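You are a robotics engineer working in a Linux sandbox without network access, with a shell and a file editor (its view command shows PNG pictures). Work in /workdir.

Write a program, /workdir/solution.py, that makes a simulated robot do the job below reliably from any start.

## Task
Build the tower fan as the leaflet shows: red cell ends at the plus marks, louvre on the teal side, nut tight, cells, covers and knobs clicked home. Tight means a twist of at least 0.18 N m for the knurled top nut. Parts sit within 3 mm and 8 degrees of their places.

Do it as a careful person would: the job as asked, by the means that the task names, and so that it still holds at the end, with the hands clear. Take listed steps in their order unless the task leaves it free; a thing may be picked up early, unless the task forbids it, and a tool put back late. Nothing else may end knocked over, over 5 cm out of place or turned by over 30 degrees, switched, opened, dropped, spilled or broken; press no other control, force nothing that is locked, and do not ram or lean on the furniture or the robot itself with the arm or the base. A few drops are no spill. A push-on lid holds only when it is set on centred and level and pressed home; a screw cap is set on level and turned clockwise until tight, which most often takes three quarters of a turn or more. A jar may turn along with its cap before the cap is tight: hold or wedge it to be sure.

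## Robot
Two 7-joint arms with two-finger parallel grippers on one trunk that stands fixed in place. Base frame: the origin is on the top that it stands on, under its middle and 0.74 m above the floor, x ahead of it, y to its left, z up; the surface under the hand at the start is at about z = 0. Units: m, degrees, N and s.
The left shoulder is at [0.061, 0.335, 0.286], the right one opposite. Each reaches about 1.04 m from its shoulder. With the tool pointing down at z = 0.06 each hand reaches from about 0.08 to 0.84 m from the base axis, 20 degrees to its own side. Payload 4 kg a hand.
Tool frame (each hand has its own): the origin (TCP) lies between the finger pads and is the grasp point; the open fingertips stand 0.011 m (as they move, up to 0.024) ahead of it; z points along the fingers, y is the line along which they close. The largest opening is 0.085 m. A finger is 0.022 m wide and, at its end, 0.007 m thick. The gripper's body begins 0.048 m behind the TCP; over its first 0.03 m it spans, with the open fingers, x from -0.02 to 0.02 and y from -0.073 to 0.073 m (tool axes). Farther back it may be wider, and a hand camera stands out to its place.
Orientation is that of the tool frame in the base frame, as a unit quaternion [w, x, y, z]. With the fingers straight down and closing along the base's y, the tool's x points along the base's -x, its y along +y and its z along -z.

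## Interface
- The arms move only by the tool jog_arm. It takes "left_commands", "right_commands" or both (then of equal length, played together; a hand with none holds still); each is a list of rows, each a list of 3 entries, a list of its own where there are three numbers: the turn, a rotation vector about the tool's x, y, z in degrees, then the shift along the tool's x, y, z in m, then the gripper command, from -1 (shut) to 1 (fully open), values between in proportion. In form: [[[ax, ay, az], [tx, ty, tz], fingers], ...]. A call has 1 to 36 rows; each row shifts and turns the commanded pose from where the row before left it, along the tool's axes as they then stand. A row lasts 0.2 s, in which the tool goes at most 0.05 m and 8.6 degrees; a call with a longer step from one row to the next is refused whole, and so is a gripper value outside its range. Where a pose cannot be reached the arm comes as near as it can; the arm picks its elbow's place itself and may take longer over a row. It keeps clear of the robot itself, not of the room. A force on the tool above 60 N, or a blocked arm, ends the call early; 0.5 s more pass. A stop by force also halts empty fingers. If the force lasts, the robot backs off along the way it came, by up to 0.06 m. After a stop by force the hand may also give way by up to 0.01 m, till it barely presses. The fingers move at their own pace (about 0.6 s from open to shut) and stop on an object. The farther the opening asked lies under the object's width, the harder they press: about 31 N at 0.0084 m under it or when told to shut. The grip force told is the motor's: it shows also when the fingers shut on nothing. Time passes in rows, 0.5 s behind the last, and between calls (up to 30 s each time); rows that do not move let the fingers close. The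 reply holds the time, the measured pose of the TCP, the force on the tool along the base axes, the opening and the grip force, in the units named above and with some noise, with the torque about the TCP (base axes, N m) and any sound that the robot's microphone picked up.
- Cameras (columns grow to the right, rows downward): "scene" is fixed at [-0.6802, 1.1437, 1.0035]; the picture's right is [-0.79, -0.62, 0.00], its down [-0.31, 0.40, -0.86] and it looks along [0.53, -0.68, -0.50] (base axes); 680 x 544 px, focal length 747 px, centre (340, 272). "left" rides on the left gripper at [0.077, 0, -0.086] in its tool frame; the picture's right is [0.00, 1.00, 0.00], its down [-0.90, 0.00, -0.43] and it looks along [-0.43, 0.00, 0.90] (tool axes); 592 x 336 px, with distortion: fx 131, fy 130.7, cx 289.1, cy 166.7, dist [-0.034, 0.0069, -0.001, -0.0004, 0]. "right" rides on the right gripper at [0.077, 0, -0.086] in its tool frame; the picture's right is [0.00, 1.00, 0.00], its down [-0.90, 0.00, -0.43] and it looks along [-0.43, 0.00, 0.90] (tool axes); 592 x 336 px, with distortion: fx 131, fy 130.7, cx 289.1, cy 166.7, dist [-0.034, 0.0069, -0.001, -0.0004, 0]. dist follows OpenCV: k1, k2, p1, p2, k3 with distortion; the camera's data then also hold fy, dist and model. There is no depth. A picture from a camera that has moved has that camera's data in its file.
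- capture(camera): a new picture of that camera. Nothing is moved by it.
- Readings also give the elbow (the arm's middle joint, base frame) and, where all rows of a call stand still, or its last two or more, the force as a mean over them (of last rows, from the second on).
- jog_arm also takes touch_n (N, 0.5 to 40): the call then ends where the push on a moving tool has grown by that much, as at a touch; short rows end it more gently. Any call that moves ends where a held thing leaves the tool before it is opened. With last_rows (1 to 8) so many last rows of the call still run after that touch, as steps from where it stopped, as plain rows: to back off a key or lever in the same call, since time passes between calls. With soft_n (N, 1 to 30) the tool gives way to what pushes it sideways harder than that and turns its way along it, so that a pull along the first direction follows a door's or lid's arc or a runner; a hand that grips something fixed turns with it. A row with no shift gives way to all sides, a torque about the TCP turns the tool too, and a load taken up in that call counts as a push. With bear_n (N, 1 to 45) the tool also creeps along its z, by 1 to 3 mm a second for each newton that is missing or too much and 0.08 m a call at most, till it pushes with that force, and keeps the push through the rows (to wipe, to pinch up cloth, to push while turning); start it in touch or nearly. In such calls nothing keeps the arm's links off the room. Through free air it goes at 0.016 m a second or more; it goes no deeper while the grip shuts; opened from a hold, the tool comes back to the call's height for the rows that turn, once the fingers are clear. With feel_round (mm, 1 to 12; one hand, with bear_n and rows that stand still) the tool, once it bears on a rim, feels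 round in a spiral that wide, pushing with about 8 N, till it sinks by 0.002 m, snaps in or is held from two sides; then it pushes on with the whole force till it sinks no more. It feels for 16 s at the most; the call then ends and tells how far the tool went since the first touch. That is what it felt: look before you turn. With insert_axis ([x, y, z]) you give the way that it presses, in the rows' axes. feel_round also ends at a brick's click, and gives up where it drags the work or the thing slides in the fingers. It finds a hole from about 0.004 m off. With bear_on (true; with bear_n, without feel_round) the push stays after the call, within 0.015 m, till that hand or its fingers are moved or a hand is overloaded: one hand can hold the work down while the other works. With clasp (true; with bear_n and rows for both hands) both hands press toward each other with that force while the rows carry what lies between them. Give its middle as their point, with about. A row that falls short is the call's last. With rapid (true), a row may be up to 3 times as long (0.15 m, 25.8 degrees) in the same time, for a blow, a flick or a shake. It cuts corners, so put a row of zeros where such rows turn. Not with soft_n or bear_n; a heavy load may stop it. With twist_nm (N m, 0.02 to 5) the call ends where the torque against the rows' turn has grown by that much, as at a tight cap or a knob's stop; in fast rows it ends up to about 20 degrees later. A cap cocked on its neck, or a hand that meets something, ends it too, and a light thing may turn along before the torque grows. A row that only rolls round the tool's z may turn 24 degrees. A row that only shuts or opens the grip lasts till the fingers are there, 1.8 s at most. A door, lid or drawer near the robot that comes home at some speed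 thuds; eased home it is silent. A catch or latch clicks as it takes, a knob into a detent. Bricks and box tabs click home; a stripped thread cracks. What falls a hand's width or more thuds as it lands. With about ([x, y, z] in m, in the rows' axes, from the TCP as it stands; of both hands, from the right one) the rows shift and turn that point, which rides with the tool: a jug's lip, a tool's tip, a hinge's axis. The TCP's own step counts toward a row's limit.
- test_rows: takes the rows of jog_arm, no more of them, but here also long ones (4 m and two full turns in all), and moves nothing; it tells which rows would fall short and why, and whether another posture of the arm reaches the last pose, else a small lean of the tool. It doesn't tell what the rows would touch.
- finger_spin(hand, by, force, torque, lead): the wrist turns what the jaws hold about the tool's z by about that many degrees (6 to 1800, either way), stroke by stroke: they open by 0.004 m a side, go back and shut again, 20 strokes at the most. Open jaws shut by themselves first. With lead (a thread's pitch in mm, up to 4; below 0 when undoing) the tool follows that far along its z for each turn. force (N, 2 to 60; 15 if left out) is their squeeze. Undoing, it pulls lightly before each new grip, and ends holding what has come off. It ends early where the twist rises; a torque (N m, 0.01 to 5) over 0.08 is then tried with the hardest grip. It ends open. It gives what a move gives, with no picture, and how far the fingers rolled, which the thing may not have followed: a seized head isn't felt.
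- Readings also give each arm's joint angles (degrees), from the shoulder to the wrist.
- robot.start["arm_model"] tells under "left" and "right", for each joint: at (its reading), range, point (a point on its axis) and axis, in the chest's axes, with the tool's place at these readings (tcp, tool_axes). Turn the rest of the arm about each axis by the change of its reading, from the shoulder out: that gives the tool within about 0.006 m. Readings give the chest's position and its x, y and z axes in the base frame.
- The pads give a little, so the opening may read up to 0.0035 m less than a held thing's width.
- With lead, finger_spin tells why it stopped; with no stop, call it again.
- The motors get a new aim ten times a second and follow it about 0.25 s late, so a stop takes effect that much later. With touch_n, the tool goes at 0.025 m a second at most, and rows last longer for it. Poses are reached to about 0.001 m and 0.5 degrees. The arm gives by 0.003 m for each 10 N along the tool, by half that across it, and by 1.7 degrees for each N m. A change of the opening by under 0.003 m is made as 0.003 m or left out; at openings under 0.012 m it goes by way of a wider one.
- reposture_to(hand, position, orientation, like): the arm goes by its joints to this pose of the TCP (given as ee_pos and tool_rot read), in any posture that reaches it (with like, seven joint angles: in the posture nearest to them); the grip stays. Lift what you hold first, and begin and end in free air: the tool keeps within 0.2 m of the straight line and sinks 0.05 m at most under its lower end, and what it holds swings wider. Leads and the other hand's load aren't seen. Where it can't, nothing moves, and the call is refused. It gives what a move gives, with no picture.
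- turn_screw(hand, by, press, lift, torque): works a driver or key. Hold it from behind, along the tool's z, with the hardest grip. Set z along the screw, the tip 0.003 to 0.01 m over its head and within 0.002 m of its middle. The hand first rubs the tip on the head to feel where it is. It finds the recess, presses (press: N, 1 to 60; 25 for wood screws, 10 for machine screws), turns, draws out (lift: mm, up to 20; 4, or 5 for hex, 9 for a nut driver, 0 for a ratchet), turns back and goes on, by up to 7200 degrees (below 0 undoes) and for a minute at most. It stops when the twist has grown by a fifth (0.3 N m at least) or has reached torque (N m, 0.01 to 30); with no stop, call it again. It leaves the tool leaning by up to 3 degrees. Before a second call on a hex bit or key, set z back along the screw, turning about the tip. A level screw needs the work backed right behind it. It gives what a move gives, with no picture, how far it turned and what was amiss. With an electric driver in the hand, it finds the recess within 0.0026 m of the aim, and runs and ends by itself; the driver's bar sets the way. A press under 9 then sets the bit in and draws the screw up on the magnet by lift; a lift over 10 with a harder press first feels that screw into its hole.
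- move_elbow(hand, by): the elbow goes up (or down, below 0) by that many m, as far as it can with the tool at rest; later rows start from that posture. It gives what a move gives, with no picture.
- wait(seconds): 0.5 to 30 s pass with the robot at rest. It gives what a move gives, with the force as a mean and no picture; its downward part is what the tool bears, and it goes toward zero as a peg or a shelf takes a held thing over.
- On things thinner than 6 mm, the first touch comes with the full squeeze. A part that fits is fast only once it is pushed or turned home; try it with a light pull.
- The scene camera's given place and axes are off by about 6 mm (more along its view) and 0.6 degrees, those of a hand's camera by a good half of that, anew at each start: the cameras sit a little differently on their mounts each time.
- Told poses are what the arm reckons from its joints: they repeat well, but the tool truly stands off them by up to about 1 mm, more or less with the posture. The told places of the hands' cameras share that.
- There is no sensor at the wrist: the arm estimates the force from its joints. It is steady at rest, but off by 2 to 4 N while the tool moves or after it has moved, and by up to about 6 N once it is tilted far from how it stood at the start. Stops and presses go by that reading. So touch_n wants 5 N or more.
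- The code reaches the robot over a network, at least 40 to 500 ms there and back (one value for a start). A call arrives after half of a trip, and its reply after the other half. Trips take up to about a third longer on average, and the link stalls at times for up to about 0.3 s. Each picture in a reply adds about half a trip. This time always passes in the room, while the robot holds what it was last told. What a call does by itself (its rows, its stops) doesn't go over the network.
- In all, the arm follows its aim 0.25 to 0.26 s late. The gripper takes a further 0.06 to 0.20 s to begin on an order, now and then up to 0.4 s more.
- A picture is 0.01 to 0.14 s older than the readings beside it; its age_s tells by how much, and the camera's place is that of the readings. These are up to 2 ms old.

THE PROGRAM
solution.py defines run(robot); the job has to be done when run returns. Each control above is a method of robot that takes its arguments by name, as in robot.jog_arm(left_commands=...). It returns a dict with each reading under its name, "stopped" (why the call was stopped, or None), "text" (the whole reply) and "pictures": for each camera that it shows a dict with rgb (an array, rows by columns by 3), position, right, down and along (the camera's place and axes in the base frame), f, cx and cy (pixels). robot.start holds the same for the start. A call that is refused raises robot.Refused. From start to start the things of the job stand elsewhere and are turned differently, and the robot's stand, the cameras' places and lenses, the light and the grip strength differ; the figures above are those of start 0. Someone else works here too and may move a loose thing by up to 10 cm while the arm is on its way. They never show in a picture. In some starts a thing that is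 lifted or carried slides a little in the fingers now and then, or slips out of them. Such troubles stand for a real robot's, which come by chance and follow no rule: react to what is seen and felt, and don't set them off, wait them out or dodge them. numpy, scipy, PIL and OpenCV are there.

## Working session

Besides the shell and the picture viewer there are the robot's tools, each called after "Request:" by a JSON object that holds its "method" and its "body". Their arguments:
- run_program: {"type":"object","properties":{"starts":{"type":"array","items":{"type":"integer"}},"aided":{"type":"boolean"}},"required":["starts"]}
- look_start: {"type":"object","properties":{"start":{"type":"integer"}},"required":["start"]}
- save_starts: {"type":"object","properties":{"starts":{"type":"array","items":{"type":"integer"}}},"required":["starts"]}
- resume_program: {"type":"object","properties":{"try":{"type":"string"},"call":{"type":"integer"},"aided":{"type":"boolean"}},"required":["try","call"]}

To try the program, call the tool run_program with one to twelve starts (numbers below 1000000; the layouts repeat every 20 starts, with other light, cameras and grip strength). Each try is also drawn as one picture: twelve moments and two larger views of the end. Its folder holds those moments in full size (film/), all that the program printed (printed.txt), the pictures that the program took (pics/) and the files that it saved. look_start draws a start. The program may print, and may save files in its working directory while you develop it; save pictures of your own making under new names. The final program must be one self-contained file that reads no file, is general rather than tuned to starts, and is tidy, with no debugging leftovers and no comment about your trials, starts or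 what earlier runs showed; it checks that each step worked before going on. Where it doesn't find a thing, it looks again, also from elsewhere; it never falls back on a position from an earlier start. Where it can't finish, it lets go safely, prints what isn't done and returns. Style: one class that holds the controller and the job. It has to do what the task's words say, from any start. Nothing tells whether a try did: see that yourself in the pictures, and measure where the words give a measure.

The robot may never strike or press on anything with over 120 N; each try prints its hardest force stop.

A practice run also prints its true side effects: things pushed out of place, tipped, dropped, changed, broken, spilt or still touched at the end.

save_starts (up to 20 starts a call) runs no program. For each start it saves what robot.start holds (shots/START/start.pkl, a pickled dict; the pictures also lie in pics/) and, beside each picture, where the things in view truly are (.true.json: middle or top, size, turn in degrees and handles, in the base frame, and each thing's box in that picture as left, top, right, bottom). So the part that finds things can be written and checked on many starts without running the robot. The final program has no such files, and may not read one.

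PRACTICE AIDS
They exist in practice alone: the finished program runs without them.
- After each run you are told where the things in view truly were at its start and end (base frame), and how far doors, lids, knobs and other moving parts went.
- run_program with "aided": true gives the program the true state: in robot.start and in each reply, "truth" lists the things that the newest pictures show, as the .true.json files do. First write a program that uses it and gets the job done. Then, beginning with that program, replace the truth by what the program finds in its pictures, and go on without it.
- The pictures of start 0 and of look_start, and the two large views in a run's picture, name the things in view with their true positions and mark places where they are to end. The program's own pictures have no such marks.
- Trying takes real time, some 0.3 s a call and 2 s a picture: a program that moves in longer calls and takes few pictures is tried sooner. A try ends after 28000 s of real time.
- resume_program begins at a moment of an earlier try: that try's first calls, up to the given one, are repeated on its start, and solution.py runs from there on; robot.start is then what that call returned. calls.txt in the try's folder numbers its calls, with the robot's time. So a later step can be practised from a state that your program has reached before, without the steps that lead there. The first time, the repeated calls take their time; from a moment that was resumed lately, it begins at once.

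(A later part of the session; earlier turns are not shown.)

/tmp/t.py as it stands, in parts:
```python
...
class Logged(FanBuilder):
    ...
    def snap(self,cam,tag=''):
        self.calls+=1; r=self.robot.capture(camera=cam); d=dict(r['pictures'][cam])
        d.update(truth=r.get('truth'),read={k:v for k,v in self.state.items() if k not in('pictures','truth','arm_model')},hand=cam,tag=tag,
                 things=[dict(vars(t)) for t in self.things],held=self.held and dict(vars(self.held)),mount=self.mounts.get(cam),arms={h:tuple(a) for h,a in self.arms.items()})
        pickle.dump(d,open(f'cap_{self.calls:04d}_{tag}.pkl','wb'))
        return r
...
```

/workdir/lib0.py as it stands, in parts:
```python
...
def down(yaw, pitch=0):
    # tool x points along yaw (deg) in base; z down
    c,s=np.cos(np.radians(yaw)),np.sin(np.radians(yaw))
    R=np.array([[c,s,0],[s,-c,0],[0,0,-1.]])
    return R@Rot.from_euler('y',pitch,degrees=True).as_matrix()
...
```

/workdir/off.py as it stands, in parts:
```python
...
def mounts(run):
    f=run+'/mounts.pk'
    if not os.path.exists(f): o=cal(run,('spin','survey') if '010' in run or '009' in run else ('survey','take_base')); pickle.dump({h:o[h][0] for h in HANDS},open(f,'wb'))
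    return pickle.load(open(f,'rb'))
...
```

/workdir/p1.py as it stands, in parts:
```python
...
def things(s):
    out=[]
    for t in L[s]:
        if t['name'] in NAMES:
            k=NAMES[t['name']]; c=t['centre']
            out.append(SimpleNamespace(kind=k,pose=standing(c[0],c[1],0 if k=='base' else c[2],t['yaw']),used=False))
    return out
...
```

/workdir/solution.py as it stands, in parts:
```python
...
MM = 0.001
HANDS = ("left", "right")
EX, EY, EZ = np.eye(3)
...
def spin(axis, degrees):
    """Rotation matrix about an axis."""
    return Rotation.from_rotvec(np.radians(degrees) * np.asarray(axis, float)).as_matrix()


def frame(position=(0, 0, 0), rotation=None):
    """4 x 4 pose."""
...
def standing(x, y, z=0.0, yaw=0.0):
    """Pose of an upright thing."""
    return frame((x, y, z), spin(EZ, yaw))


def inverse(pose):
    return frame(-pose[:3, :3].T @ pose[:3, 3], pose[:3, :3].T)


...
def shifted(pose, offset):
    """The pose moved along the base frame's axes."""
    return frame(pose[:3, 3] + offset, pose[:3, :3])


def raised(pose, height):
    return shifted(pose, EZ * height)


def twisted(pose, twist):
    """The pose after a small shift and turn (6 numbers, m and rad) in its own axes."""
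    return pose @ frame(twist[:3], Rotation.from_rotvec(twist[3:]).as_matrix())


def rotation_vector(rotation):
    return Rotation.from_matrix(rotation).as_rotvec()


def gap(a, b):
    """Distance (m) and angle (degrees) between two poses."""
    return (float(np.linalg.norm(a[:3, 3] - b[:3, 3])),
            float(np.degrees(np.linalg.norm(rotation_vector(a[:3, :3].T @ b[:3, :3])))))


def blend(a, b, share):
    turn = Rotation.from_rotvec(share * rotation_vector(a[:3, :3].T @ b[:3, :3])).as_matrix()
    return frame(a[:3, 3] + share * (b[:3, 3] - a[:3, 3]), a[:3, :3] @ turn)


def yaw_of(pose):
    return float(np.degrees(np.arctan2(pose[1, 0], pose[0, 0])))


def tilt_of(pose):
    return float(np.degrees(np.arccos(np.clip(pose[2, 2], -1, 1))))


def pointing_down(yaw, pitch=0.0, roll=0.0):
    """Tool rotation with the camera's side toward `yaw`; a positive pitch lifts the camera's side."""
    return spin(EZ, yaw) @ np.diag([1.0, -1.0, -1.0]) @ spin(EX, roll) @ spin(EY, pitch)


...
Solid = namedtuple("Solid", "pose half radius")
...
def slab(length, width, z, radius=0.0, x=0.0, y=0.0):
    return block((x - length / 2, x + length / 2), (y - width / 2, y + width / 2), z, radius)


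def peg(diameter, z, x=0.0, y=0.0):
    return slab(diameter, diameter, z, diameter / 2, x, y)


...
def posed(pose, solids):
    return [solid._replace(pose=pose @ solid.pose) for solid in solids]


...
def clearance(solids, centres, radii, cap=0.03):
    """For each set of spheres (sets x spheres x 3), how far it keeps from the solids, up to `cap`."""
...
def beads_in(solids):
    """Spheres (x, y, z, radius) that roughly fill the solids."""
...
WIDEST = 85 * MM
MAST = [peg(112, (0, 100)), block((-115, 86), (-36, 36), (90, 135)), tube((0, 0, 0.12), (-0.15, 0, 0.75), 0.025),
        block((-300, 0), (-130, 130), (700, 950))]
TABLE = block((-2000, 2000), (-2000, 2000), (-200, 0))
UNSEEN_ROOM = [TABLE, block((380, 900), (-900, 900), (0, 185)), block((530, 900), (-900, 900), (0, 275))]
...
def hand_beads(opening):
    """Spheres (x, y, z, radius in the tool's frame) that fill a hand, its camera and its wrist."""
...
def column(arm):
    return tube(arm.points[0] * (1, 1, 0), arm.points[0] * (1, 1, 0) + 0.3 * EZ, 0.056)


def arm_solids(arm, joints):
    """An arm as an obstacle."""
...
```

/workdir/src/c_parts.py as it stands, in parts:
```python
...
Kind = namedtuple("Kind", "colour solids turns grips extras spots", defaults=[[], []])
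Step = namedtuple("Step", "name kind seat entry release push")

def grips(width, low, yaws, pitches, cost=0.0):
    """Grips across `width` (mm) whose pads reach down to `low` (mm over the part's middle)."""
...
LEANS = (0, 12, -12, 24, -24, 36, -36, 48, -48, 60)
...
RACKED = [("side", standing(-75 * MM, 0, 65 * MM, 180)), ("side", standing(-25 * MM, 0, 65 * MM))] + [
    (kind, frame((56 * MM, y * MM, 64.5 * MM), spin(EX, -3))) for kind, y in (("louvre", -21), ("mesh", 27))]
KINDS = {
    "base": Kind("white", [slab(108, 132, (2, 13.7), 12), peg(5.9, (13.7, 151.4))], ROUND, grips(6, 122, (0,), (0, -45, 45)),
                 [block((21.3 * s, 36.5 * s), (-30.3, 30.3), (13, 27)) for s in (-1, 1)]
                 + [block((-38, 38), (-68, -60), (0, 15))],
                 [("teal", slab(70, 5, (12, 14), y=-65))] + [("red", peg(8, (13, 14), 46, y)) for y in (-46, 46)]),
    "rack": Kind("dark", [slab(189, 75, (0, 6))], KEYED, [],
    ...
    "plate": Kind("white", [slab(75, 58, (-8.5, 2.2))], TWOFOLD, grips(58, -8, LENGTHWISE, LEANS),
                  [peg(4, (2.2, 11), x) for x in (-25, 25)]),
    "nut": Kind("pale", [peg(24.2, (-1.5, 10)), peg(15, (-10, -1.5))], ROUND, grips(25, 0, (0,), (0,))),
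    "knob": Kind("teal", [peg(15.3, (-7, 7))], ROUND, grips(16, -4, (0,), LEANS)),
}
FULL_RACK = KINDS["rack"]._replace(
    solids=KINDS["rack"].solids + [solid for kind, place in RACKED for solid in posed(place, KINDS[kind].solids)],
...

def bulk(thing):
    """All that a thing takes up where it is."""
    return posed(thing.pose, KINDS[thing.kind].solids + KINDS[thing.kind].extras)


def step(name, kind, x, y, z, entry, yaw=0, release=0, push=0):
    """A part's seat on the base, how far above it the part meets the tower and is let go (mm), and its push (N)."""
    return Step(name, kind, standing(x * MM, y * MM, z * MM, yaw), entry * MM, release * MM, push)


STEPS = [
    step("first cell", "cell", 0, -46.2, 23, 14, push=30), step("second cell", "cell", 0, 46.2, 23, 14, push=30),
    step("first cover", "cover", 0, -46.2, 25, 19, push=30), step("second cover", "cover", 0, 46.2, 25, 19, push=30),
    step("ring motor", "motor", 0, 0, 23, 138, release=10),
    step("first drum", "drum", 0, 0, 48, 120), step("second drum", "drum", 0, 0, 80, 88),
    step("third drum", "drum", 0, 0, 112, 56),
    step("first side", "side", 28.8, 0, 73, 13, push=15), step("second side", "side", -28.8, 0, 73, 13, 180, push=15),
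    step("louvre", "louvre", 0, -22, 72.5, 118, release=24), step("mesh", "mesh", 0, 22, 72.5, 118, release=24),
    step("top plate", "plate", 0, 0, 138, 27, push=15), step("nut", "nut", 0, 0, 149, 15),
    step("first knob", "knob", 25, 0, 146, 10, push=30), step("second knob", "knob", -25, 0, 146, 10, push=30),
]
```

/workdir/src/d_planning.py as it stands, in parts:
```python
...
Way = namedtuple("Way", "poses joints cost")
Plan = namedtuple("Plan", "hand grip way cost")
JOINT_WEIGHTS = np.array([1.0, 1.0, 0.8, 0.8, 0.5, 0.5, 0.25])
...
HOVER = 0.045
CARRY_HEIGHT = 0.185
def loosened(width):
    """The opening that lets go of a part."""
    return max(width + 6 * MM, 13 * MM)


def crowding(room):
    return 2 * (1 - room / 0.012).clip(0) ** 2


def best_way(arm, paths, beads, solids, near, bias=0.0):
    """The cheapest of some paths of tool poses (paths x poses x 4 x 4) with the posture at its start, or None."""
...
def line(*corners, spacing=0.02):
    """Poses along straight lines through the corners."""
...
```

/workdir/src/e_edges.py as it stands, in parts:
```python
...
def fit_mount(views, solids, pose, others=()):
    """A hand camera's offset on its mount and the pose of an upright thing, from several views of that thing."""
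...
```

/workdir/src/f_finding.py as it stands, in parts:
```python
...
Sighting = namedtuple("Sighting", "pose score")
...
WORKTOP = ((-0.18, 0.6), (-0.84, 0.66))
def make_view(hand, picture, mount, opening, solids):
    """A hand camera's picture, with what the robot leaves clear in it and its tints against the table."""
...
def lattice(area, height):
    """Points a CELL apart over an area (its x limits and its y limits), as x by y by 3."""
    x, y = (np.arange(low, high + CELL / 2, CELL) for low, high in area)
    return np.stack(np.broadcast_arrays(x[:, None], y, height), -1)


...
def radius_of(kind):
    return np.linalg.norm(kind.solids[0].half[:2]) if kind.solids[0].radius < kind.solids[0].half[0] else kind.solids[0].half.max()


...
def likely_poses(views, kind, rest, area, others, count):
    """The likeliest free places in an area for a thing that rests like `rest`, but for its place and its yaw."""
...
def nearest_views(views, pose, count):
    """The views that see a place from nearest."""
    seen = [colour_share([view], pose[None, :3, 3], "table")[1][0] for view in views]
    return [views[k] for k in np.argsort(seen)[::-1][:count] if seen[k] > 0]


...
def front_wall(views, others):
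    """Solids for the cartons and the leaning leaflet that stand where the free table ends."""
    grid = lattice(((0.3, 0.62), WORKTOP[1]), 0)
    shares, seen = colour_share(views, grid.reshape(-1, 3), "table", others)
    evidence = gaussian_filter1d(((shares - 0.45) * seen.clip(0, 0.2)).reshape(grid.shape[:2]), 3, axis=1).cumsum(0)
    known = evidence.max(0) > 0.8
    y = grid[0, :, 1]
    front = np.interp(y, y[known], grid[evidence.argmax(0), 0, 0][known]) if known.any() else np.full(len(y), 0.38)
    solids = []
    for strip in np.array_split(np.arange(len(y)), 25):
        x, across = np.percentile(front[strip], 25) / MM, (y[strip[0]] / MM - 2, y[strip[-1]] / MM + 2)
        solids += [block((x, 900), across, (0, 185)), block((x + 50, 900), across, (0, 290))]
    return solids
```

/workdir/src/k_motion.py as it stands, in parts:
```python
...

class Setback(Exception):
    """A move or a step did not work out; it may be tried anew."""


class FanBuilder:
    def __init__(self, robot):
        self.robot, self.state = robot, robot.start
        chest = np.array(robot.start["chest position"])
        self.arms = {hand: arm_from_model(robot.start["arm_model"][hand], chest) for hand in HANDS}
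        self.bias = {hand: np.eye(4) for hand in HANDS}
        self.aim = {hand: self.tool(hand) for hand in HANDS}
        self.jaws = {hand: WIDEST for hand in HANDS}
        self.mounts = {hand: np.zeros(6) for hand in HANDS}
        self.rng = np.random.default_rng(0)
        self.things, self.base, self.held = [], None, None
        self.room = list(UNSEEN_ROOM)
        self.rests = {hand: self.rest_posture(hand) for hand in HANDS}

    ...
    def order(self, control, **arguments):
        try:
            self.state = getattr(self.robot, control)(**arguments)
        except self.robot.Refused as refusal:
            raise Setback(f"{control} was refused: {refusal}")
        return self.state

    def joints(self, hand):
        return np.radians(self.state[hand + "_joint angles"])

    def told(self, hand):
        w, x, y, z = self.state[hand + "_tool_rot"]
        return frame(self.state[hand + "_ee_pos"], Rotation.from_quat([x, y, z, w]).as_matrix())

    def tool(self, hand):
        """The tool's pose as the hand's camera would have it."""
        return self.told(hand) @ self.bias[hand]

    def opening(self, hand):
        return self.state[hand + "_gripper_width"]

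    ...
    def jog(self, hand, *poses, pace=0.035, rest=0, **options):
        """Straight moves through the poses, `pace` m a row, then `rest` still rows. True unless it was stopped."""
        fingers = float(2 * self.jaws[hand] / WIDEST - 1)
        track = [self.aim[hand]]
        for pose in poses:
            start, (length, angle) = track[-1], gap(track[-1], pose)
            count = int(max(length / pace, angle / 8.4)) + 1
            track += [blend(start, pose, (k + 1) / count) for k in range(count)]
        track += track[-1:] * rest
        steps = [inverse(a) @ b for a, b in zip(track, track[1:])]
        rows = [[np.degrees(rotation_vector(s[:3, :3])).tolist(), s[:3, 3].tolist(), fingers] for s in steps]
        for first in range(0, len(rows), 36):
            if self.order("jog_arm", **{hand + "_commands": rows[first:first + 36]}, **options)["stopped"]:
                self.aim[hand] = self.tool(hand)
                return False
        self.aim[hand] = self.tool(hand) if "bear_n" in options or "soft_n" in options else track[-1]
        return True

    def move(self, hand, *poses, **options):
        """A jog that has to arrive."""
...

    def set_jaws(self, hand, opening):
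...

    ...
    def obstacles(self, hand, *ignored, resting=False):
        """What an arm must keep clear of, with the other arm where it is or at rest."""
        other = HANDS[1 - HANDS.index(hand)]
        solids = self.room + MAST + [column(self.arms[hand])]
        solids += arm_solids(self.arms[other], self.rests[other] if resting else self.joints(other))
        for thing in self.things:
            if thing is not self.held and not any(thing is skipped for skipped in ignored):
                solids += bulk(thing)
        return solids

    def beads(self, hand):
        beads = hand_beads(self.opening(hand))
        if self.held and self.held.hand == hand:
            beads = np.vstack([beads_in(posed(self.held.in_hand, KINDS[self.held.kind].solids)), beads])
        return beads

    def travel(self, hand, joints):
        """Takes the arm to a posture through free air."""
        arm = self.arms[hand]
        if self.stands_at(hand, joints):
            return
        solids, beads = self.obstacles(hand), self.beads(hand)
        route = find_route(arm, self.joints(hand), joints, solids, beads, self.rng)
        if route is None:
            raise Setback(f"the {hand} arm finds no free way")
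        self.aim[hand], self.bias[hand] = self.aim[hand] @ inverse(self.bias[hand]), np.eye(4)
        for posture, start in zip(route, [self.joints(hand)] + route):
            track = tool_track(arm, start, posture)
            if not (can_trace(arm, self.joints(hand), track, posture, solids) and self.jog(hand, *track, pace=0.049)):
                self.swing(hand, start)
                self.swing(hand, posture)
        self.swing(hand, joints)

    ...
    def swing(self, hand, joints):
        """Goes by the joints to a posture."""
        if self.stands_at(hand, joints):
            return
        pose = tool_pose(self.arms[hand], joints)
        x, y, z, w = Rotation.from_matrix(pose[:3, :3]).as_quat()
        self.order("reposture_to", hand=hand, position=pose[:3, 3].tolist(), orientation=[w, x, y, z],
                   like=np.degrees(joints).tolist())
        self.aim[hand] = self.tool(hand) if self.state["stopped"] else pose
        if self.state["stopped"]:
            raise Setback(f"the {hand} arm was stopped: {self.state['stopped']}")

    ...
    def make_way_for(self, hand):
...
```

```bash
cd /workdir && export OMP_NUM_THREADS=1 OPENBLAS_NUM_THREADS=1 && python - <<'E'
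s=open('src/c_parts.py').read()
a=s.index('FULL_RACK'); 
s=s[:a]+'''

def bulk(thing):
    """All that a thing takes up where it is."""
    return posed(thing.pose, KINDS[thing.kind].solids + KINDS[thing.kind].extras)


def carrying(name, riders):
    """The base or the rack as one shape with the parts (kind and seat) that it carries."""
    kind = KINDS[name]
    shapes = [(KINDS[rider].colour, posed(seat, KINDS[rider].solids)) for rider, seat in riders]
    return kind._replace(solids=kind.solids + [solid for _, solids in shapes for solid in solids],
                         spots=kind.spots or [(colour, solids[0]) for colour, solids in shapes])


def resting(kind, rotation=None):
    """The pose of a thing that rests on the table at the origin."""
    pose = frame(rotation=rotation)
    low = min(s.pose[2, 3] - np.abs(s.pose[2, :3]) @ s.half for s in posed(pose, kind.solids + kind.extras))
    return raised(pose, -low)


def step(name, kind, place, entry, slack, yaw=0, release=0, push=0):
    """Lengths in mm. A part meets the tower `entry` over its place, and is inside its guides at `slack` over it."""
    return Step(name, kind, standing(*np.multiply(place, MM), yaw), entry * MM, slack * MM, release * MM, push)


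CLICK, FIRM = 30, 15
STEPS = [
    step("first cell", "cell", (0, -46.2, 23), 14, 7.5, push=CLICK),
    step("second cell", "cell", (0, 46.2, 23), 14, 7.5, push=CLICK),
    step("first cover", "cover", (0, -46.2, 25), 19, 6, push=CLICK),
    step("second cover", "cover", (0, 46.2, 25), 19, 6, push=CLICK),
    step("ring motor", "motor", (0, 0, 23), 138, 18, release=10),
    step("first drum", "drum", (0, 0, 48), 120, 8),
    step("second drum", "drum", (0, 0, 80), 88, 8),
    step("third drum", "drum", (0, 0, 112), 56, 8),
    step("first side", "side", (28.8, 0, 73), 13, 5, push=FIRM),
    step("second side", "side", (-28.8, 0, 73), 13, 5, yaw=180, push=FIRM),
    step("louvre", "louvre", (0, -22.2, 72.5), 118, 40, release=24),
    step("mesh", "mesh", (0, 22.2, 72.5), 118, 40, release=24),
    step("top plate", "plate", (0, 0, 137), 24, 3, push=FIRM),
    step("nut", "nut", (0, 0, 149.5), 13, 9.5, release=5),
    step("first knob", "knob", (25, 0, 146.5), 9, 4.5, push=CLICK),
    step("second knob", "knob", (-25, 0, 146.5), 9, 4.5, push=CLICK),
]
'''
s=s.replace('"name kind seat entry release push"','"name kind seat entry slack release push"')
s=s.replace('grips(25, 0, (0,), (0,))','grips(25, 0, (0,), LEANS)')
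s=s.replace('''[peg(4, (2.2, 11), x) for x in (-25, 25)]''','''[peg(4, (2.2, 11), x) for x in (-25, 25)] + [slab(60, 44, (-11, -8.5))]''')
open('src/c_parts.py','w').write(s)

s=open('src/f_finding.py').read()
s=s.replace('(shares - 0.45)','(shares - 0.35)')
open('src/f_finding.py','w').write(s)

s=open('src/k_motion.py').read()
s=s.replace("self.bias = {hand: np.eye(4) for hand in HANDS}","self.bias = {hand: np.zeros(3) for hand in HANDS}")
s=s.replace("return self.told(hand) @ self.bias[hand]","return shifted(self.told(hand), self.bias[hand])")
s=s.replace("        self.aim[hand], self.bias[hand] = self.aim[hand] @ inverse(self.bias[hand]), np.eye(4)\n","")
s=s.replace('''self.aim[hand] = self.tool(hand) if self.state["stopped"] else pose''','''self.aim[hand] = self.tool(hand)''')
s=s.replace('''        self.things, self.base, self.held = [], None, None
''','''        self.things, self.base, self.held = [], None, None
        self.clicked = False
''')
s=s.replace('''            raise Setback(f"{control} was refused: {refusal}")
''','''            raise Setback(f"{control} was refused: {refusal}")
        self.clicked |= any(sound in self.state["text"] for sound in ("snap", "click"))
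''')
s=s.replace('''class FanBuilder:''','''class Thing:
    """A thing in the room. One that sits in the rack or on the base has that as its host, and a seat there."""

    def __init__(self, kind, pose, host=None, seat=None):
        self.kind, self.pose, self.host, self.seat = kind, pose, host, seat


class FanBuilder:''')
s=s.replace('''        for thing in self.things:
            if thing is not self.held and not any(thing is skipped for skipped in ignored):
                solids += bulk(thing)
        return solids
''','''        return solids + self.others(*ignored)

    def others(self, *ignored):
        """The solids of all things but those named and the one in hand."""
        return [solid for thing in self.things if thing not in ignored and not (self.held and thing is self.held.part)
                for solid in bulk(thing)]
''')
s=s.replace('KINDS[self.held.kind].solids','KINDS[self.held.part.kind].solids')
open('src/k_motion.py','w').write(s)
E
cat > src/l_sight.py <<'E'

    # ------------------------------------------------------------ looking

    def look(self, hand):
        """A picture from a hand's camera; its data also tell where the tool stands."""
        picture = self.robot.capture(camera=hand)["pictures"][hand]
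        solids = MAST + [solid for side in HANDS
                         for solid in arm_solids(self.arms[side], self.joints(side))[:3 if side == hand else None]]
        if self.held:
            solids = posed(self.tool(self.held.hand) @ self.held.in_hand, KINDS[self.held.part.kind].solids) + solids
        view = make_view(hand, picture, self.mounts[hand], self.opening(hand), solids)
        self.aim[hand] = view.told @ inverse(CAMERA)
        self.bias[hand] = self.aim[hand][:3, 3] - self.told(hand)[:3, 3]
        return view

    def survey(self, afresh=False):
        """Pictures of the whole table from both hands; `afresh`, from more and from other places."""
        views = []
        for hand, side in zip(HANDS, (1, -1)):
            self.make_way_for(hand)
            for x, y, yaw, pitch in LOOKOUTS + (MORE_LOOKOUTS if afresh else []):
                x, y, yaw = np.array([x, side * y, side * yaw]) + afresh * self.rng.normal(0, (0.025, 0.04, 15))
                paths = np.array([[frame((x, y, z), pointing_down(yaw, pitch))] for z in (0.28, 0.34)])
                way = best_way(self.arms[hand], paths, self.beads(hand), self.obstacles(hand), self.joints(hand), (0, 1))
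                if way:
                    self.travel(hand, way.joints)
                    self.jog(hand, rest=1)
                    views.append(self.look(hand))
        return views

    def riders(self, host):
        return [thing for thing in self.things if thing.host is host]

    def shape_of(self, thing):
        riders = self.riders(thing)
        return carrying(thing.kind, [(rider.kind, rider.seat) for rider in riders]) if riders else KINDS[thing.kind]

    def note(self, thing, pose):
        """Takes note of where a thing is, and with it what it carries."""
        thing.pose = pose
        for rider in self.riders(thing):
            rider.pose = pose @ rider.seat

    def search(self, views, shape, rests, area, others):
        """The best sighting in an area of a shape that rests in one of the given ways."""
        fixed = MAST + [column(arm) for arm in self.arms.values()] + (self.room[1:] if self.walls_seen else [])
        found = [sighting(views, shape, pose, others)
                 for rest in rests for pose in likely_poses(views, shape, rest, area, others + fixed, 5)]
        return max(found, key=lambda seen: seen.score, default=Sighting(None, 0.0))

    def spot(self, thing, views, reach):
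        """Looks for a thing where it was, then within `reach` of there. Whether it was found."""
        shape, others = self.shape_of(thing), self.others(thing, *self.riders(thing))
        seen = sighting(views, shape, thing.pose, others)
        if seen.score < SURE:
            rest = shifted(thing.pose, -thing.pose[:3, 3] * (1, 1, 0))
            rest = frame(rotation=spin(EZ, -yaw_of(rest))) @ rest
            area = np.clip(thing.pose[:2, 3:] + (-reach, reach), *np.array(WORKTOP).T[..., None])
            elsewhere = self.search(views, shape, [rest], area, others)
            seen = elsewhere if elsewhere.score > seen.score + 0.05 else seen
        if seen.score > DOUBTFUL:
            self.note(thing, seen.pose)
        return seen.score > DOUBTFUL

    def find_fixtures(self, views):
        """Finds the base, the rack with its panels, and the cartons."""
        for kind, content in (("base", []), ("rack", RACKED)):
            host = next((thing for thing in self.things if thing.kind == kind), None)
            if host:
                found = self.spot(host, views, 1.5)
            else:
                seen = self.search(views, carrying(kind, content), [np.eye(4)], WORKTOP, self.others())
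                found, host = seen.score > DOUBTFUL, Thing(kind, seen.pose)
                if found:
                    self.things += [host] + [Thing(name, host.pose @ seat, host, seat) for name, seat in content]
            if not found:
                raise Setback(f"the {kind} is not to be seen")
            self.base = self.base or host
        if not self.walls_seen:
            self.room = [TABLE] + front_wall(views, self.others())

    def missing(self, kind):
        return sum(step.kind == kind for step in STEPS) - sum(thing.kind == kind for thing in self.things)

    def find_parts(self, views):
        """Checks on the loose parts and looks for those that are missing."""
        for thing in [thing for thing in self.things if thing.kind in SEARCH_ORDER and not thing.host]:
            if not (self.held and thing is self.held.part or self.spot(thing, views, 0.02)):
                self.things.remove(thing)
        for needed in (SURE, DOUBTFUL):
            for kind in SEARCH_ORDER:
                while self.missing(kind):
                    seen = self.search(views, KINDS[kind], [resting(KINDS[kind])], WORKTOP, self.others())
                    if seen.score < needed:
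                        break
                    self.things.append(Thing(kind, seen.pose))
            if not self.walls_seen:
                self.room, self.walls_seen = [TABLE] + front_wall(views, self.others()), True

    def circle_base(self, hand):
        """Pictures of the base from four sides."""
        self.make_way_for(hand)
        offsets = [np.zeros(3)] + [spin(EZ, angle)[:, 0] * radius for radius in (0.04, 0.08) for angle in range(0, 360, 45)]
        paths = [[frame(self.base.pose[:3, 3] + offset + 0.195 * EZ, pointing_down(yaw + 40 * k)) for k in range(7)]
                 for offset in offsets for yaw in range(0, 360, 45)]
        way = best_way(self.arms[hand], np.array(paths), self.beads(hand), self.obstacles(hand), self.joints(hand),
                       np.repeat(20 * np.linalg.norm(offsets, axis=1), 8))
        views = []
        if way:
            self.travel(hand, way.joints)
            for pose in way.poses[::2]:
                self.move(hand, pose, rest=2)
                views.append(self.look(hand))
        return views

    def get_bearings(self):
        """Finds out how the cameras sit on the hands, and where everything is."""
        views = self.survey()
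        self.find_fixtures(views)
        for hand in reversed(HANDS):
            views += self.circle_base(hand)
            own = nearest_views([view for view in views if view.hand == hand], self.base.pose, 7)
            others = self.others(self.base) + posed(self.base.pose, KINDS["base"].extras)
            mount, pose, support = fit_mount(own, KINDS["base"].solids, self.base.pose, others)
            if support < 0.4:
                raise Setback("the base does not show alike in all pictures")
            self.mounts[hand] = mount
            self.note(self.base, pose)
        views = [view._replace(pose=twisted(view.told, self.mounts[view.hand])) for view in views]
        self.find_fixtures(views)
        self.find_parts(views)

    def check_hold(self, view):
        """Sees how the part sits in the fingers; it may have slid."""
        hold, solids = self.held, KINDS[self.held.part.kind].solids
        tool, view = view.told @ inverse(CAMERA), view._replace(solids=view.solids[len(solids):])
        others = posed(tool @ hold.in_hand, KINDS[hold.part.kind].extras)
        near, far = (fit_shape([view], solids, tool @ hold.grasped, spread, others, tool) for spread in HOLD_SPREADS)
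        has_slid = far.support > near.support + 0.1
        hold.in_hand = inverse(tool) @ (far if has_slid else near).pose
        if has_slid:
            hold.grasped = hold.in_hand

    def check_tower(self, view):
        """Sees where the tower stands. Whether that is about where it was."""
        before, others = self.base.pose, self.others(self.base, *self.riders(self.base))
        level = standing(*before[:2, 3], 0, yaw_of(before))
        fit = fit_shape([view], self.shape_of(self.base).solids, level, (2, 2, 0.6, 0, 0, 1.5),
                        others + posed(level, KINDS["base"].extras))
        if fit.support > 0.4:
            self.note(self.base, fit.pose)
        elif not self.spot(self.base, [view], 0.13):
            raise Setback("the base is not where it was")
        length, angle = gap(before, self.base.pose)
        return length < 8 * MM and angle < 8
E
cat > src/m_plan.py <<'E'

    # ------------------------------------------------------------ choosing grips and places

    def put_way(self, hand, kind, in_hand, width, goals, solids, near):
        """The best way down to one of the goals for a part that is held as `in_hand` tells."""
        bottom = beads_in(posed(goals[0], KINDS[kind].solids))[:, 2].min()
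        lift = 0.05 if kind == "base" else max(CARRY_HEIGHT - bottom, 0.04)
        paths = [line(raised(goal, lift), goal, spacing=0.03) @ turn @ inverse(in_hand)
                 for goal in goals for turn in KINDS[kind].turns]
        return best_way(self.arms[hand], np.array(paths), hand_beads(loosened(width)), solids, near)

    def take_way(self, hand, part, grip, solids, near):
        """The best way to a grip: from afar to the hovering place, and from there straight down."""
        paths = []
        for turn in KINDS[part.kind].turns:
            at = part.pose @ turn @ grip.pose
            hover = raised(at, HOVER)
            paths.append([shifted(hover, 0.04 * EZ - 0.03 * at[:3, 2]), hover, blend(hover, at, 0.5), at])
        return best_way(self.arms[hand], np.array(paths), hand_beads(gaping(grip.width)), solids, near)

    def plan(self, part, goals, grips):
        """The hand, grip and way that take a part up so that it can be put at one of the goals, or None."""
        best = None
        solids = {hand: self.obstacles(hand, part, resting=True) for hand in HANDS}
        for grip, hand in itertools.product(sorted(grips, key=lambda g: g.cost), HANDS):
            if best and grip.cost >= best.cost:
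                break
            put = self.put_way(hand, part.kind, inverse(grip.pose), grip.width, goals, solids[hand], self.rests[hand])
            take = put and self.take_way(hand, part, grip, solids[hand], put.joints)
            if take and (not best or grip.cost + take.cost + put.cost < best.cost):
                best = Plan(hand, part, grip, take, grip.cost + take.cost + put.cost)
        return best

    def has_room(self, pose):
        """Whether every part can be built in with ease on a base that stands at `pose`."""
        solids = {hand: self.obstacles(hand, self.base, resting=True) for hand in HANDS}
        tower = bulk(Thing("base", pose))
        for step in STEPS:
            goals = [raised(pose @ step.seat, step.release)]
            ways = (self.put_way(hand, step.kind, inverse(grip.pose), grip.width, goals, solids[hand] + tower, self.rests[hand])
                    for grip in grips_for(step) for hand in HANDS)
            if not any(way and way.cost < 3.5 for way in ways):
                return False
            tower += bulk(Thing(step.kind, pose @ step.seat))
        return True

    def free_places(self, thing, margin):
        """Places on the table in front of the robot where a thing can stand, and how much room each has round it."""
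        places = lattice(((0.15, 0.39), (-0.3, 0.3)), 0.012)[::5, ::5].reshape(-1, 3)
        solids = self.others(thing) + self.room[1:] + MAST + [column(arm) for arm in self.arms.values()]
        room = clearance(solids, places[:, None], np.array([radius_of(KINDS[thing.kind])]), 0.1)
        return places[room > margin, :2], room[room > margin]
E
rm src/l_plan.py
cat > src/n_handling.py <<'E'

    # ------------------------------------------------------------ taking and letting go

    def take(self, parts, goals, grips):
        """Takes up one of the parts in a grip that suits the goals. False if there is no such grip."""
        for _ in range(3):
            plan = min(filter(None, (self.plan(part, goals, grips) for part in parts)), key=lambda p: p.cost, default=None)
            if plan is None:
                return False
            hand, part, planned = plan.hand, plan.part, plan.part.pose
            self.make_way_for(hand)
            self.travel(hand, plan.way.joints)
            self.jaws[hand] = gaping(plan.grip.width)
            self.move(hand, plan.way.poses[1], rest=3)
            self.aim_at(part, self.look(hand))
            length, angle = gap(planned, part.pose)
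            if length < 7 * MM and angle < 8:
                self.grasp(hand, part, plan.grip, part.pose @ inverse(planned) @ plan.way.poses)
                return True
            self.move(hand, plan.way.poses[0])
        raise Setback(f"the {part.kind} keeps moving")

    def aim_at(self, part, view):
        """Finds a part under the hand."""
        if part.host:
            fit = fit_shape([view], KINDS[part.kind].solids, part.pose, (2, 2, 0.3, 1, 1, 1.5), self.others(part))
            if fit.support > 0.35:
                part.pose = fit.pose
                return
        elif self.spot(part, [view], 0.13):
            return
        raise Setback(f"the {part.kind} is not where it was")

    def grasp(self, hand, part, grip, path):
        self.move(hand, path[1])
        self.move(hand, path[-1], touch_n=12, rest=1)
        self.set_jaws(hand, 0)
        if abs(self.opening(hand) - grip.width) > 4 * MM:
            self.set_jaws(hand, gaping(grip.width))
            raise Setback(f"the {part.kind} is not between the fingers")
        part.host, in_hand = None, inverse(grip.pose)
        self.held = SimpleNamespace(hand=hand, part=part, width=grip.width, in_hand=in_hand, grasped=in_hand)
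        self.move(hand, path[1], pace=0.015)
        self.move(hand, path[0], rest=2)

    def height_of_load(self):
        return (self.tool(self.held.hand) @ self.held.in_hand)[2, 3]

    def lower(self, height, force, pace):
        """Lowers the part in hand straight down to a height, or until it pushes with `force`."""
        hand = self.held.hand
        return self.jog(hand, raised(self.aim[hand], height - self.height_of_load()), touch_n=force, pace=pace)

    def let_go(self, clear):
        """Opens the fingers a little and rises to the height `clear`."""
        hand, part = self.held.hand, self.held.part
        self.note(part, self.tool(hand) @ self.held.in_hand)
        self.set_jaws(hand, loosened(self.held.width))
        self.held = None
        self.move(hand, raised(self.aim[hand], 0.025), pace=0.01)
        self.move(hand, raised(self.aim[hand], max(clear - self.aim[hand][2, 3], 0)), rest=2)

    def carry_to(self, goals):
        """Carries the part in hand to the start of its way down to one of the goals, and gives that way."""
        hold, hand = self.held, self.held.hand
        self.make_way_for(hand)
        way = self.put_way(hand, hold.part.kind, hold.in_hand, hold.width, goals, self.obstacles(hand), self.joints(hand))
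        if way is None:
            raise Setback(f"there is no way to put the {hold.part.kind} down")
        self.travel(hand, way.joints)
        self.move(hand, way.poses[0], rest=2)
        return way

    def set_down(self, goals):
        """Sets the part in hand down on the table."""
        hand, part = self.held.hand, self.held.part
        way = self.carry_to(goals)
        goal = way.poses[-1] @ self.held.in_hand
        self.move(hand, raised(way.poses[-1], 0.015))
        self.lower(goal[2, 3] - 5 * MM, 6, 0.002)
        self.let_go(way.poses[-1][2, 3] + 0.06)
        self.note(part, goal)
        if not self.spot(part, [self.look(hand)], 0.05):
            raise Setback(f"the {part.kind} does not stand where it was put")

    def open_places(self, part):
        """Poses in which a part stands upright with much room round it."""
        places, room = self.free_places(part, 0.012)
        best = places[np.argsort(-room.round(2) + 0.05 * np.linalg.norm(places - (0.27, 0), axis=1))[:12:3]]
        if not len(best):
            raise Setback("there is no free place on the table")
        yaws = np.arange(0, 360 / len(KINDS[part.kind].turns), 30)
        return [standing(x, y, 0, yaw) @ resting(KINDS[part.kind]) for x, y in best for yaw in yaws]

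    def bring_out(self, parts):
        """Sets a part that is awkward to take down in the open."""
        goals = self.open_places(parts[0])
        if not self.take(parts, goals, KINDS[parts[0].kind].grips):
            raise Setback(f"the {parts[0].kind} cannot be reached")
        self.set_down(goals)
E
cat > src/o_job.py <<'E'

    # ------------------------------------------------------------ building a part in

    def line_up(self, step):
        """Brings the part in hand to just over its way in, by sight. Gives the height at which the hand is clear."""
        hold, hand = self.held, self.held.hand
        for _ in range(3):
            way = self.carry_to([raised(self.base.pose @ step.seat, step.release)])
            seat = raised(inverse(self.base.pose) @ way.poses[-1] @ hold.in_hand, -step.release)
            view = self.look(hand)
            self.check_hold(view)
            if self.check_tower(view):
                break
        else:
            raise Setback("the base keeps moving")
        for attempt in range(4):
            goal = raised(self.base.pose @ seat, step.entry + 6 * MM) @ inverse(hold.in_hand)
            length, angle = gap(self.aim[hand], goal)
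            if attempt and length < 1.5 * MM and angle < 1:
                self.move(hand, goal, rest=1)
                return way.poses[0][2, 3]
            self.move(hand, raised(goal, max(self.aim[hand][2, 3] - goal[2, 3], 0)), raised(goal, 0.012 * (not attempt)))
            self.move(hand, goal, touch_n=8, rest=2)
            view = self.look(hand)
            self.check_hold(view)
            if not self.check_tower(view):
                break
        raise Setback(f"the {step.name} does not line up")

    def insert(self, step):
        """Lowers the part into its guides, feeling for them if it meets a rim."""
        hand, home = self.held.hand, (self.base.pose @ step.seat)[2, 3]
        self.clicked = False
        for attempt in range(3):
            self.lower(home + step.release + MM, 8, 0.004)
            if self.clicked or self.height_of_load() < home + step.slack:
                return
            if attempt < 2:
                self.jog(hand, rest=2, bear_n=12, feel_round=4, insert_axis=(-self.aim[hand][2, :3]).tolist())
        raise Setback(f"the {step.name} does not go in")

    def push_home(self, step):
        hand, home = self.held.hand, (self.base.pose @ step.seat)[2, 3]
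        for attempt in range(3):
            self.lower(home - 0.012, step.push + 4 * attempt, 0.001)
            self.jog(hand, raised(self.aim[hand], 1.5 * MM), rest=1)
            if self.clicked or step.push < CLICK:
                return
        raise Setback(f"the {step.name} does not click")

    def tighten_nut(self):
        hand = self.held.hand
        for _ in range(4):
            self.order("finger_spin", hand=hand, by=1080, force=20, torque=0.07, lead=1.0)
            self.aim[hand] = self.tool(hand)

    def build_in(self, step):
        if not self.held:
            parts = [thing for thing in self.things if thing.kind == step.kind and thing.host is not self.base]
            if not parts:
                raise Setback(f"the {step.name} is not to be seen")
            goals = [raised(self.base.pose @ step.seat, step.release)]
            if not self.take(parts, goals, grips_for(step)):
                self.bring_out(parts)
                if not self.take(parts, goals, grips_for(step)):
                    raise Setback(f"no grip suits the {step.name}")
        hand, part = self.held.hand, self.held.part
        clear = self.line_up(step)
        self.insert(step)
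        if step.push:
            self.push_home(step)
        if step.kind == "nut":
            self.tighten_nut()
        self.let_go(clear)
        part.host, part.seat = self.base, step.seat
        self.note(self.base, self.base.pose)
        self.check_tower(self.look(hand))

    # ------------------------------------------------------------ the job

    def make_room(self):
        """Moves the base, as little as will do, if the hands lack room round it."""
        if self.has_room(self.base.pose):
            return
        places = self.free_places(self.base, 0.005)[0]
        for x, y in places[np.argsort(np.linalg.norm(places - self.base.pose[:2, 3], axis=1))][::3]:
            goal = standing(x, y, 0, yaw_of(self.base.pose))
            if self.has_room(goal) and self.take([self.base], [goal], KINDS["base"].grips):
                return self.set_down([goal])

    def rise(self):
        """Lifts both hands straight up, clear of everything on the table."""
        for hand in HANDS:
            goal = raised(self.aim[hand], max(0.34 - self.aim[hand][2, 3], 0))
            goal[0, 3] = min(goal[0, 3], 0.4)
            self.jog(hand, raised(self.aim[hand], goal[2, 3] - self.aim[hand][2, 3]), goal, pace=0.02)

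    def recover(self):
        """Gets the hands clear after a setback and looks at everything anew."""
        if self.held and abs(self.opening(self.held.hand) - self.held.width) > 5 * MM:
            self.things.remove(self.held.part)
            self.held = None
        self.rise()
        if self.walls_seen:
            views = self.survey(afresh=True)
            self.find_fixtures(views)
            self.find_parts(views)

    def persist(self, name, action, *arguments):
        """Tries an action until it works, a few times at most."""
        for attempt in range(4):
            try:
                if attempt:
                    self.recover()
                return action(*arguments)
            except Setback as setback:
                print(f"{name}: {setback}")
        raise Setback(f"{name} failed")

    def build(self):
        todo = list(STEPS)
        try:
            self.rise()
            self.persist("looking round", self.get_bearings)
            self.persist("making room", self.make_room)
            while todo:
                self.persist(todo[0].name, self.build_in, todo[0])
                todo.pop(0)
        except Setback:
            print("Not done:", ", ".join(step.name for step in todo))
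        for hand in HANDS:
            self.travel(hand, self.rests[hand])
E
cat > src/z_run.py <<'E'


def run(robot):
    FanBuilder(robot).build()
E
python - <<'E'
s=open('/workdir/src/c_parts.py').read()
s+='''

def grips_for(step):
    """The grips in which a part can be built in: the nut has to be held along its axis."""
    return [grip for grip in KINDS[step.kind].grips if step.kind != "nut" or grip.pose[2, 2] < -0.999]
'''
open('/workdir/src/c_parts.py','w').write(s)
s=open('/workdir/src/d_planning.py').read()
s=s.replace('"hand grip way cost"','"hand part grip way cost"').replace('''def crowding''','''def gaping(width):
    """The opening with which a part is approached."""
    return min(width + 16 * MM, WIDEST)


def crowding''')
open('/workdir/src/d_planning.py','w').write(s)
s=open('/workdir/src/k_motion.py').read()
s=s.replace('''class Setback''','''# Places for the left hand to look from (x, y, yaw, pitch); the right hand's are their mirror images.
LOOKOUTS = [(0.28, 0.10, 0, 10), (0.13, 0.12, 0, -15), (0.29, 0.42, 0, 10), (0.12, 0.57, 60, 0)]
MORE_LOOKOUTS = [(-0.05, 0.55, 130, 0), (-0.03, 0.18, 200, 0), (0.25, 0.25, 0, 0)]
SEARCH_ORDER = ("cover", "plate", "cell", "drum", "motor", "knob", "side", "louvre", "mesh", "nut")
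SURE, DOUBTFUL = 0.45, 0.3
# How far a part may be off in the fingers (tool axes, mm and degrees): as it was taken, and after a slide.
HOLD_SPREADS = (0.8, 0.4, 0.8, 0.5, 1.5, 0.5), (3, 0.5, 3, 0.7, 5, 0.7)


class Setback''')
s=s.replace("self.room = list(UNSEEN_ROOM)","self.room, self.walls_seen = list(UNSEEN_ROOM), False")
open('/workdir/src/k_motion.py','w').write(s)
E
cat > tails/log.py <<'E'

import pickle, time, os, sys, builtins, re, traceback
LOG=open('log.txt','w')
def print(*a): builtins.print(*a,file=LOG,flush=True)
NAMES={'tower base':'base','ring motor':'motor','top plate':'plate','impeller drum':'drum','grooved side':'side','slatted louvre':'louvre','intake mesh':'mesh','knurled top nut':'nut','tower cell':'cell','cell cover':'cover','fluted knob':'knob'}
def R(a,n=1,k=1000): return (np.asarray(a)*k).round(n).tolist()
def short(t):
    t=re.sub(r'(left|right) joints allow a turn.*','',t); t=re.sub(r'stopped in row.*the force on the tool changed by as much as was asked.*','TOUCH',t)
    return re.sub(r'\s+',' ',' '.join(l for l in t.split('\n') if not re.match(r'(left|right)_|chest|clock',l)))[:400]
class Spy:
    def __init__(s,robot): s.r=robot; s.start=robot.start; s.Refused=robot.Refused; s.calls=0; s.last=None
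    def __getattr__(s,name):
        def call(**a):
            s.calls+=1; s.last=getattr(s.r,name)(**a); return s.last
        return call
_fit=fit_shape
FITS=[]
def fit_shape(*a,**k):
    f=_fit(*a,**k); FITS.append(f); return f
_sighting=sighting
SIGHTS=[]
def sighting(*a,**k):
    f=_sighting(*a,**k); SIGHTS.append(f); return f
class Logged(FanBuilder):
    verbose=False; tag='survey'; truth=()
    def order(self, control, **a):
        r=FanBuilder.order(self,control,**a)
        h=a.get('hand') or ('left' if 'left_commands' in a else 'right')
        if self.verbose or r['stopped'] or 'heard' in r['text']:
            print('  #',self.robot.calls,control,{k:v for k,v in a.items() if 'commands' not in k and k not in('like','orientation','position','insert_axis')},R(r[h+'_ee_pos']),'z',self.held and R(self.height_of_load()),'F',r[h+'_contact_force'],'Tz',r[h+'_torque'][2],'w',r[h+'_gripper_width'],'|',short(r['text']))
        return r
    def state_dict(self):
        return dict(things=[(t.kind,t.pose,t.host and self.things.index(t.host),t.seat) for t in self.things],room=[tuple(s) for s in self.room],walls_seen=self.walls_seen,
            held=self.held and dict(vars(self.held),part=self.things.index(self.held.part)),bias=dict(self.bias),aim=dict(self.aim),jaws=dict(self.jaws),mounts=dict(self.mounts),arms={h:tuple(a) for h,a in self.arms.items()})
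    def restore(self,d):
        self.things=[Thing(k,p,h,s) for k,p,h,s in d['things']]
        for t in self.things: t.host=None if t.host is None else self.things[t.host]
        self.base=next((t for t in self.things if t.kind=='base'),None); self.room=[Solid(*r) for r in d['room']]; self.walls_seen=d['walls_seen']
        self.held=d['held'] and SimpleNamespace(**dict(d['held'],part=self.things[d['held']['part']]))
        for k in ('bias','aim','jaws','mounts'): setattr(self,k,dict(d[k]))
    def look(self,hand):
        v=FanBuilder.look(self,hand); r=self.robot.last; d=dict(r['pictures'][hand]); t=r.get('truth') or []
        self.truth=t['things'] if isinstance(t,dict) else t
        d.update(truth=self.truth,read={k:v for k,v in self.state.items() if k not in('pictures','truth','arm_model')},hand=hand,tag=self.tag,mount=self.mounts[hand],**self.state_dict())
        pickle.dump(d,open(f'cap_{self.robot.calls:04d}_{self.tag}.pkl','wb'))
        return v
    def err(self,kind,pose):
        c=[t for t in self.truth if NAMES.get(t['name'])==kind]
        if not c: return ''
        P=[standing(*t['centre'][:2],t['centre'][2]-(0.076 if kind=='base' else 0),t['yaw']) for t in c]; k=int(np.argmin([gap(p,pose)[0] for p in P]))
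        n=len(KINDS[kind].turns); per=360 if kind=='base' else 360/n
        return f"err {R(pose[:3,3]-P[k][:3,3])} yaw {0 if per<90 else round((yaw_of(pose)-c[k]['yaw']+per/2)%per-per/2,1)} tilt {tilt_of(pose):.1f}/{c[k]['tilt']}"
    def check_hold(self,view):
        g=self.held.grasped; FanBuilder.check_hold(self,view); h=self.held; e=h.in_hand@inverse(g)
        print('  hold',self.robot.calls,[round(f.support,2) for f in FITS[-2:]],FITS[-2].count,'moved',R(h.in_hand[:3,3]-g[:3,3]),R(rotation_vector(e[:3,:3]),1,57.3),self.err(h.part.kind,view.told@inverse(CAMERA)@h.in_hand))
    def check_tower(self,view):
        b=self.base.pose; n=len(FITS)
        try: return FanBuilder.check_tower(self,view)
        finally: print('  tower',self.robot.calls,round(FITS[n].support,2),FITS[n].count,'moved',R(self.base.pose[:3,3]-b[:3,3]),self.err('base',self.base.pose))
    def aim_at(self,part,view):
        b=part.pose; n=len(FITS); m=len(SIGHTS)
        try: FanBuilder.aim_at(self,part,view)
        finally: print('  aim',self.robot.calls,part.kind,[round(f.support,2) for f in FITS[n:n+1]],[round(f.score,2) for f in SIGHTS[m:]],'moved',R(part.pose[:3,3]-b[:3,3]),self.err(part.kind,part.pose))
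    def grasp(self,hand,part,grip,path):
        print('  grasp',hand,'pitch',round(np.degrees(np.arcsin(grip.pose[2,0]))),R(part.pose[:3,3],0)); FanBuilder.grasp(self,hand,part,grip,path); self.tag='put_'+part.kind
    def take(self,parts,*a):
        self.tag='take_'+parts[0].kind; return FanBuilder.take(self,parts,*a)
    def survey(self,*a,**k):
        self.tag='survey'; return FanBuilder.survey(self,*a,**k)
    def circle_base(self,*a):
        self.tag='spin'; return FanBuilder.circle_base(self,*a)
    def insert(self,step):
        self.verbose=True; print('  home',R((self.base.pose@step.seat)[2,3])); return FanBuilder.insert(self,step)
    def let_go(self,*a):
        self.verbose=False; self.tag='after_'+self.held.part.kind; return FanBuilder.let_go(self,*a)
    def recover(self):
        self.verbose=False; print('  RECOVER',self.robot.calls); return FanBuilder.recover(self)
    def find_parts(self,views):
        FanBuilder.find_parts(self,views); print('  things',' '.join(f'{t.kind}({t.pose[0,3]*1000:.0f},{t.pose[1,3]*1000:.0f}'+(f',t{tilt_of(t.pose):.0f})' if tilt_of(t.pose)>10 else ')') for t in self.things if t.host is not self.base),'MISSING',[k for k in SEARCH_ORDER if self.missing(k)])
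    def persist(self,name,*a):
        pickle.dump(self.state_dict(),open(f'state_{self.robot.calls:04d}.pkl','wb'))
        print('==',name,'call',self.robot.calls,'clock',self.state['clock'],'cpu',round(time.process_time())); return FanBuilder.persist(self,name,*a)
E
cat > tails/full.py <<'E'
def run(robot):
    s=Logged(Spy(robot))
    try: s.build(); print('END',s.robot.calls,s.state['clock'])
    except Exception: print(traceback.format_exc()); raise
E
cat > dev.sh <<'E'
#!/bin/bash
cd /workdir; cat tails/log.py tails/${1:-full}.py > /tmp/t.py && ./build.sh /tmp/t.py
E
chmod +x dev.sh; ./dev.sh; python -m pyflakes solution.py 2>&1 | head; python -c "import solution" && rm -f log.txt; cat build.sh
```

```text
python3.13: No module named pyflakes
#!/bin/bash
cd /workdir; cat src/[a-y]_*.py ${1:-src/z_run.py} > solution.py; python -m py_compile solution.py
```

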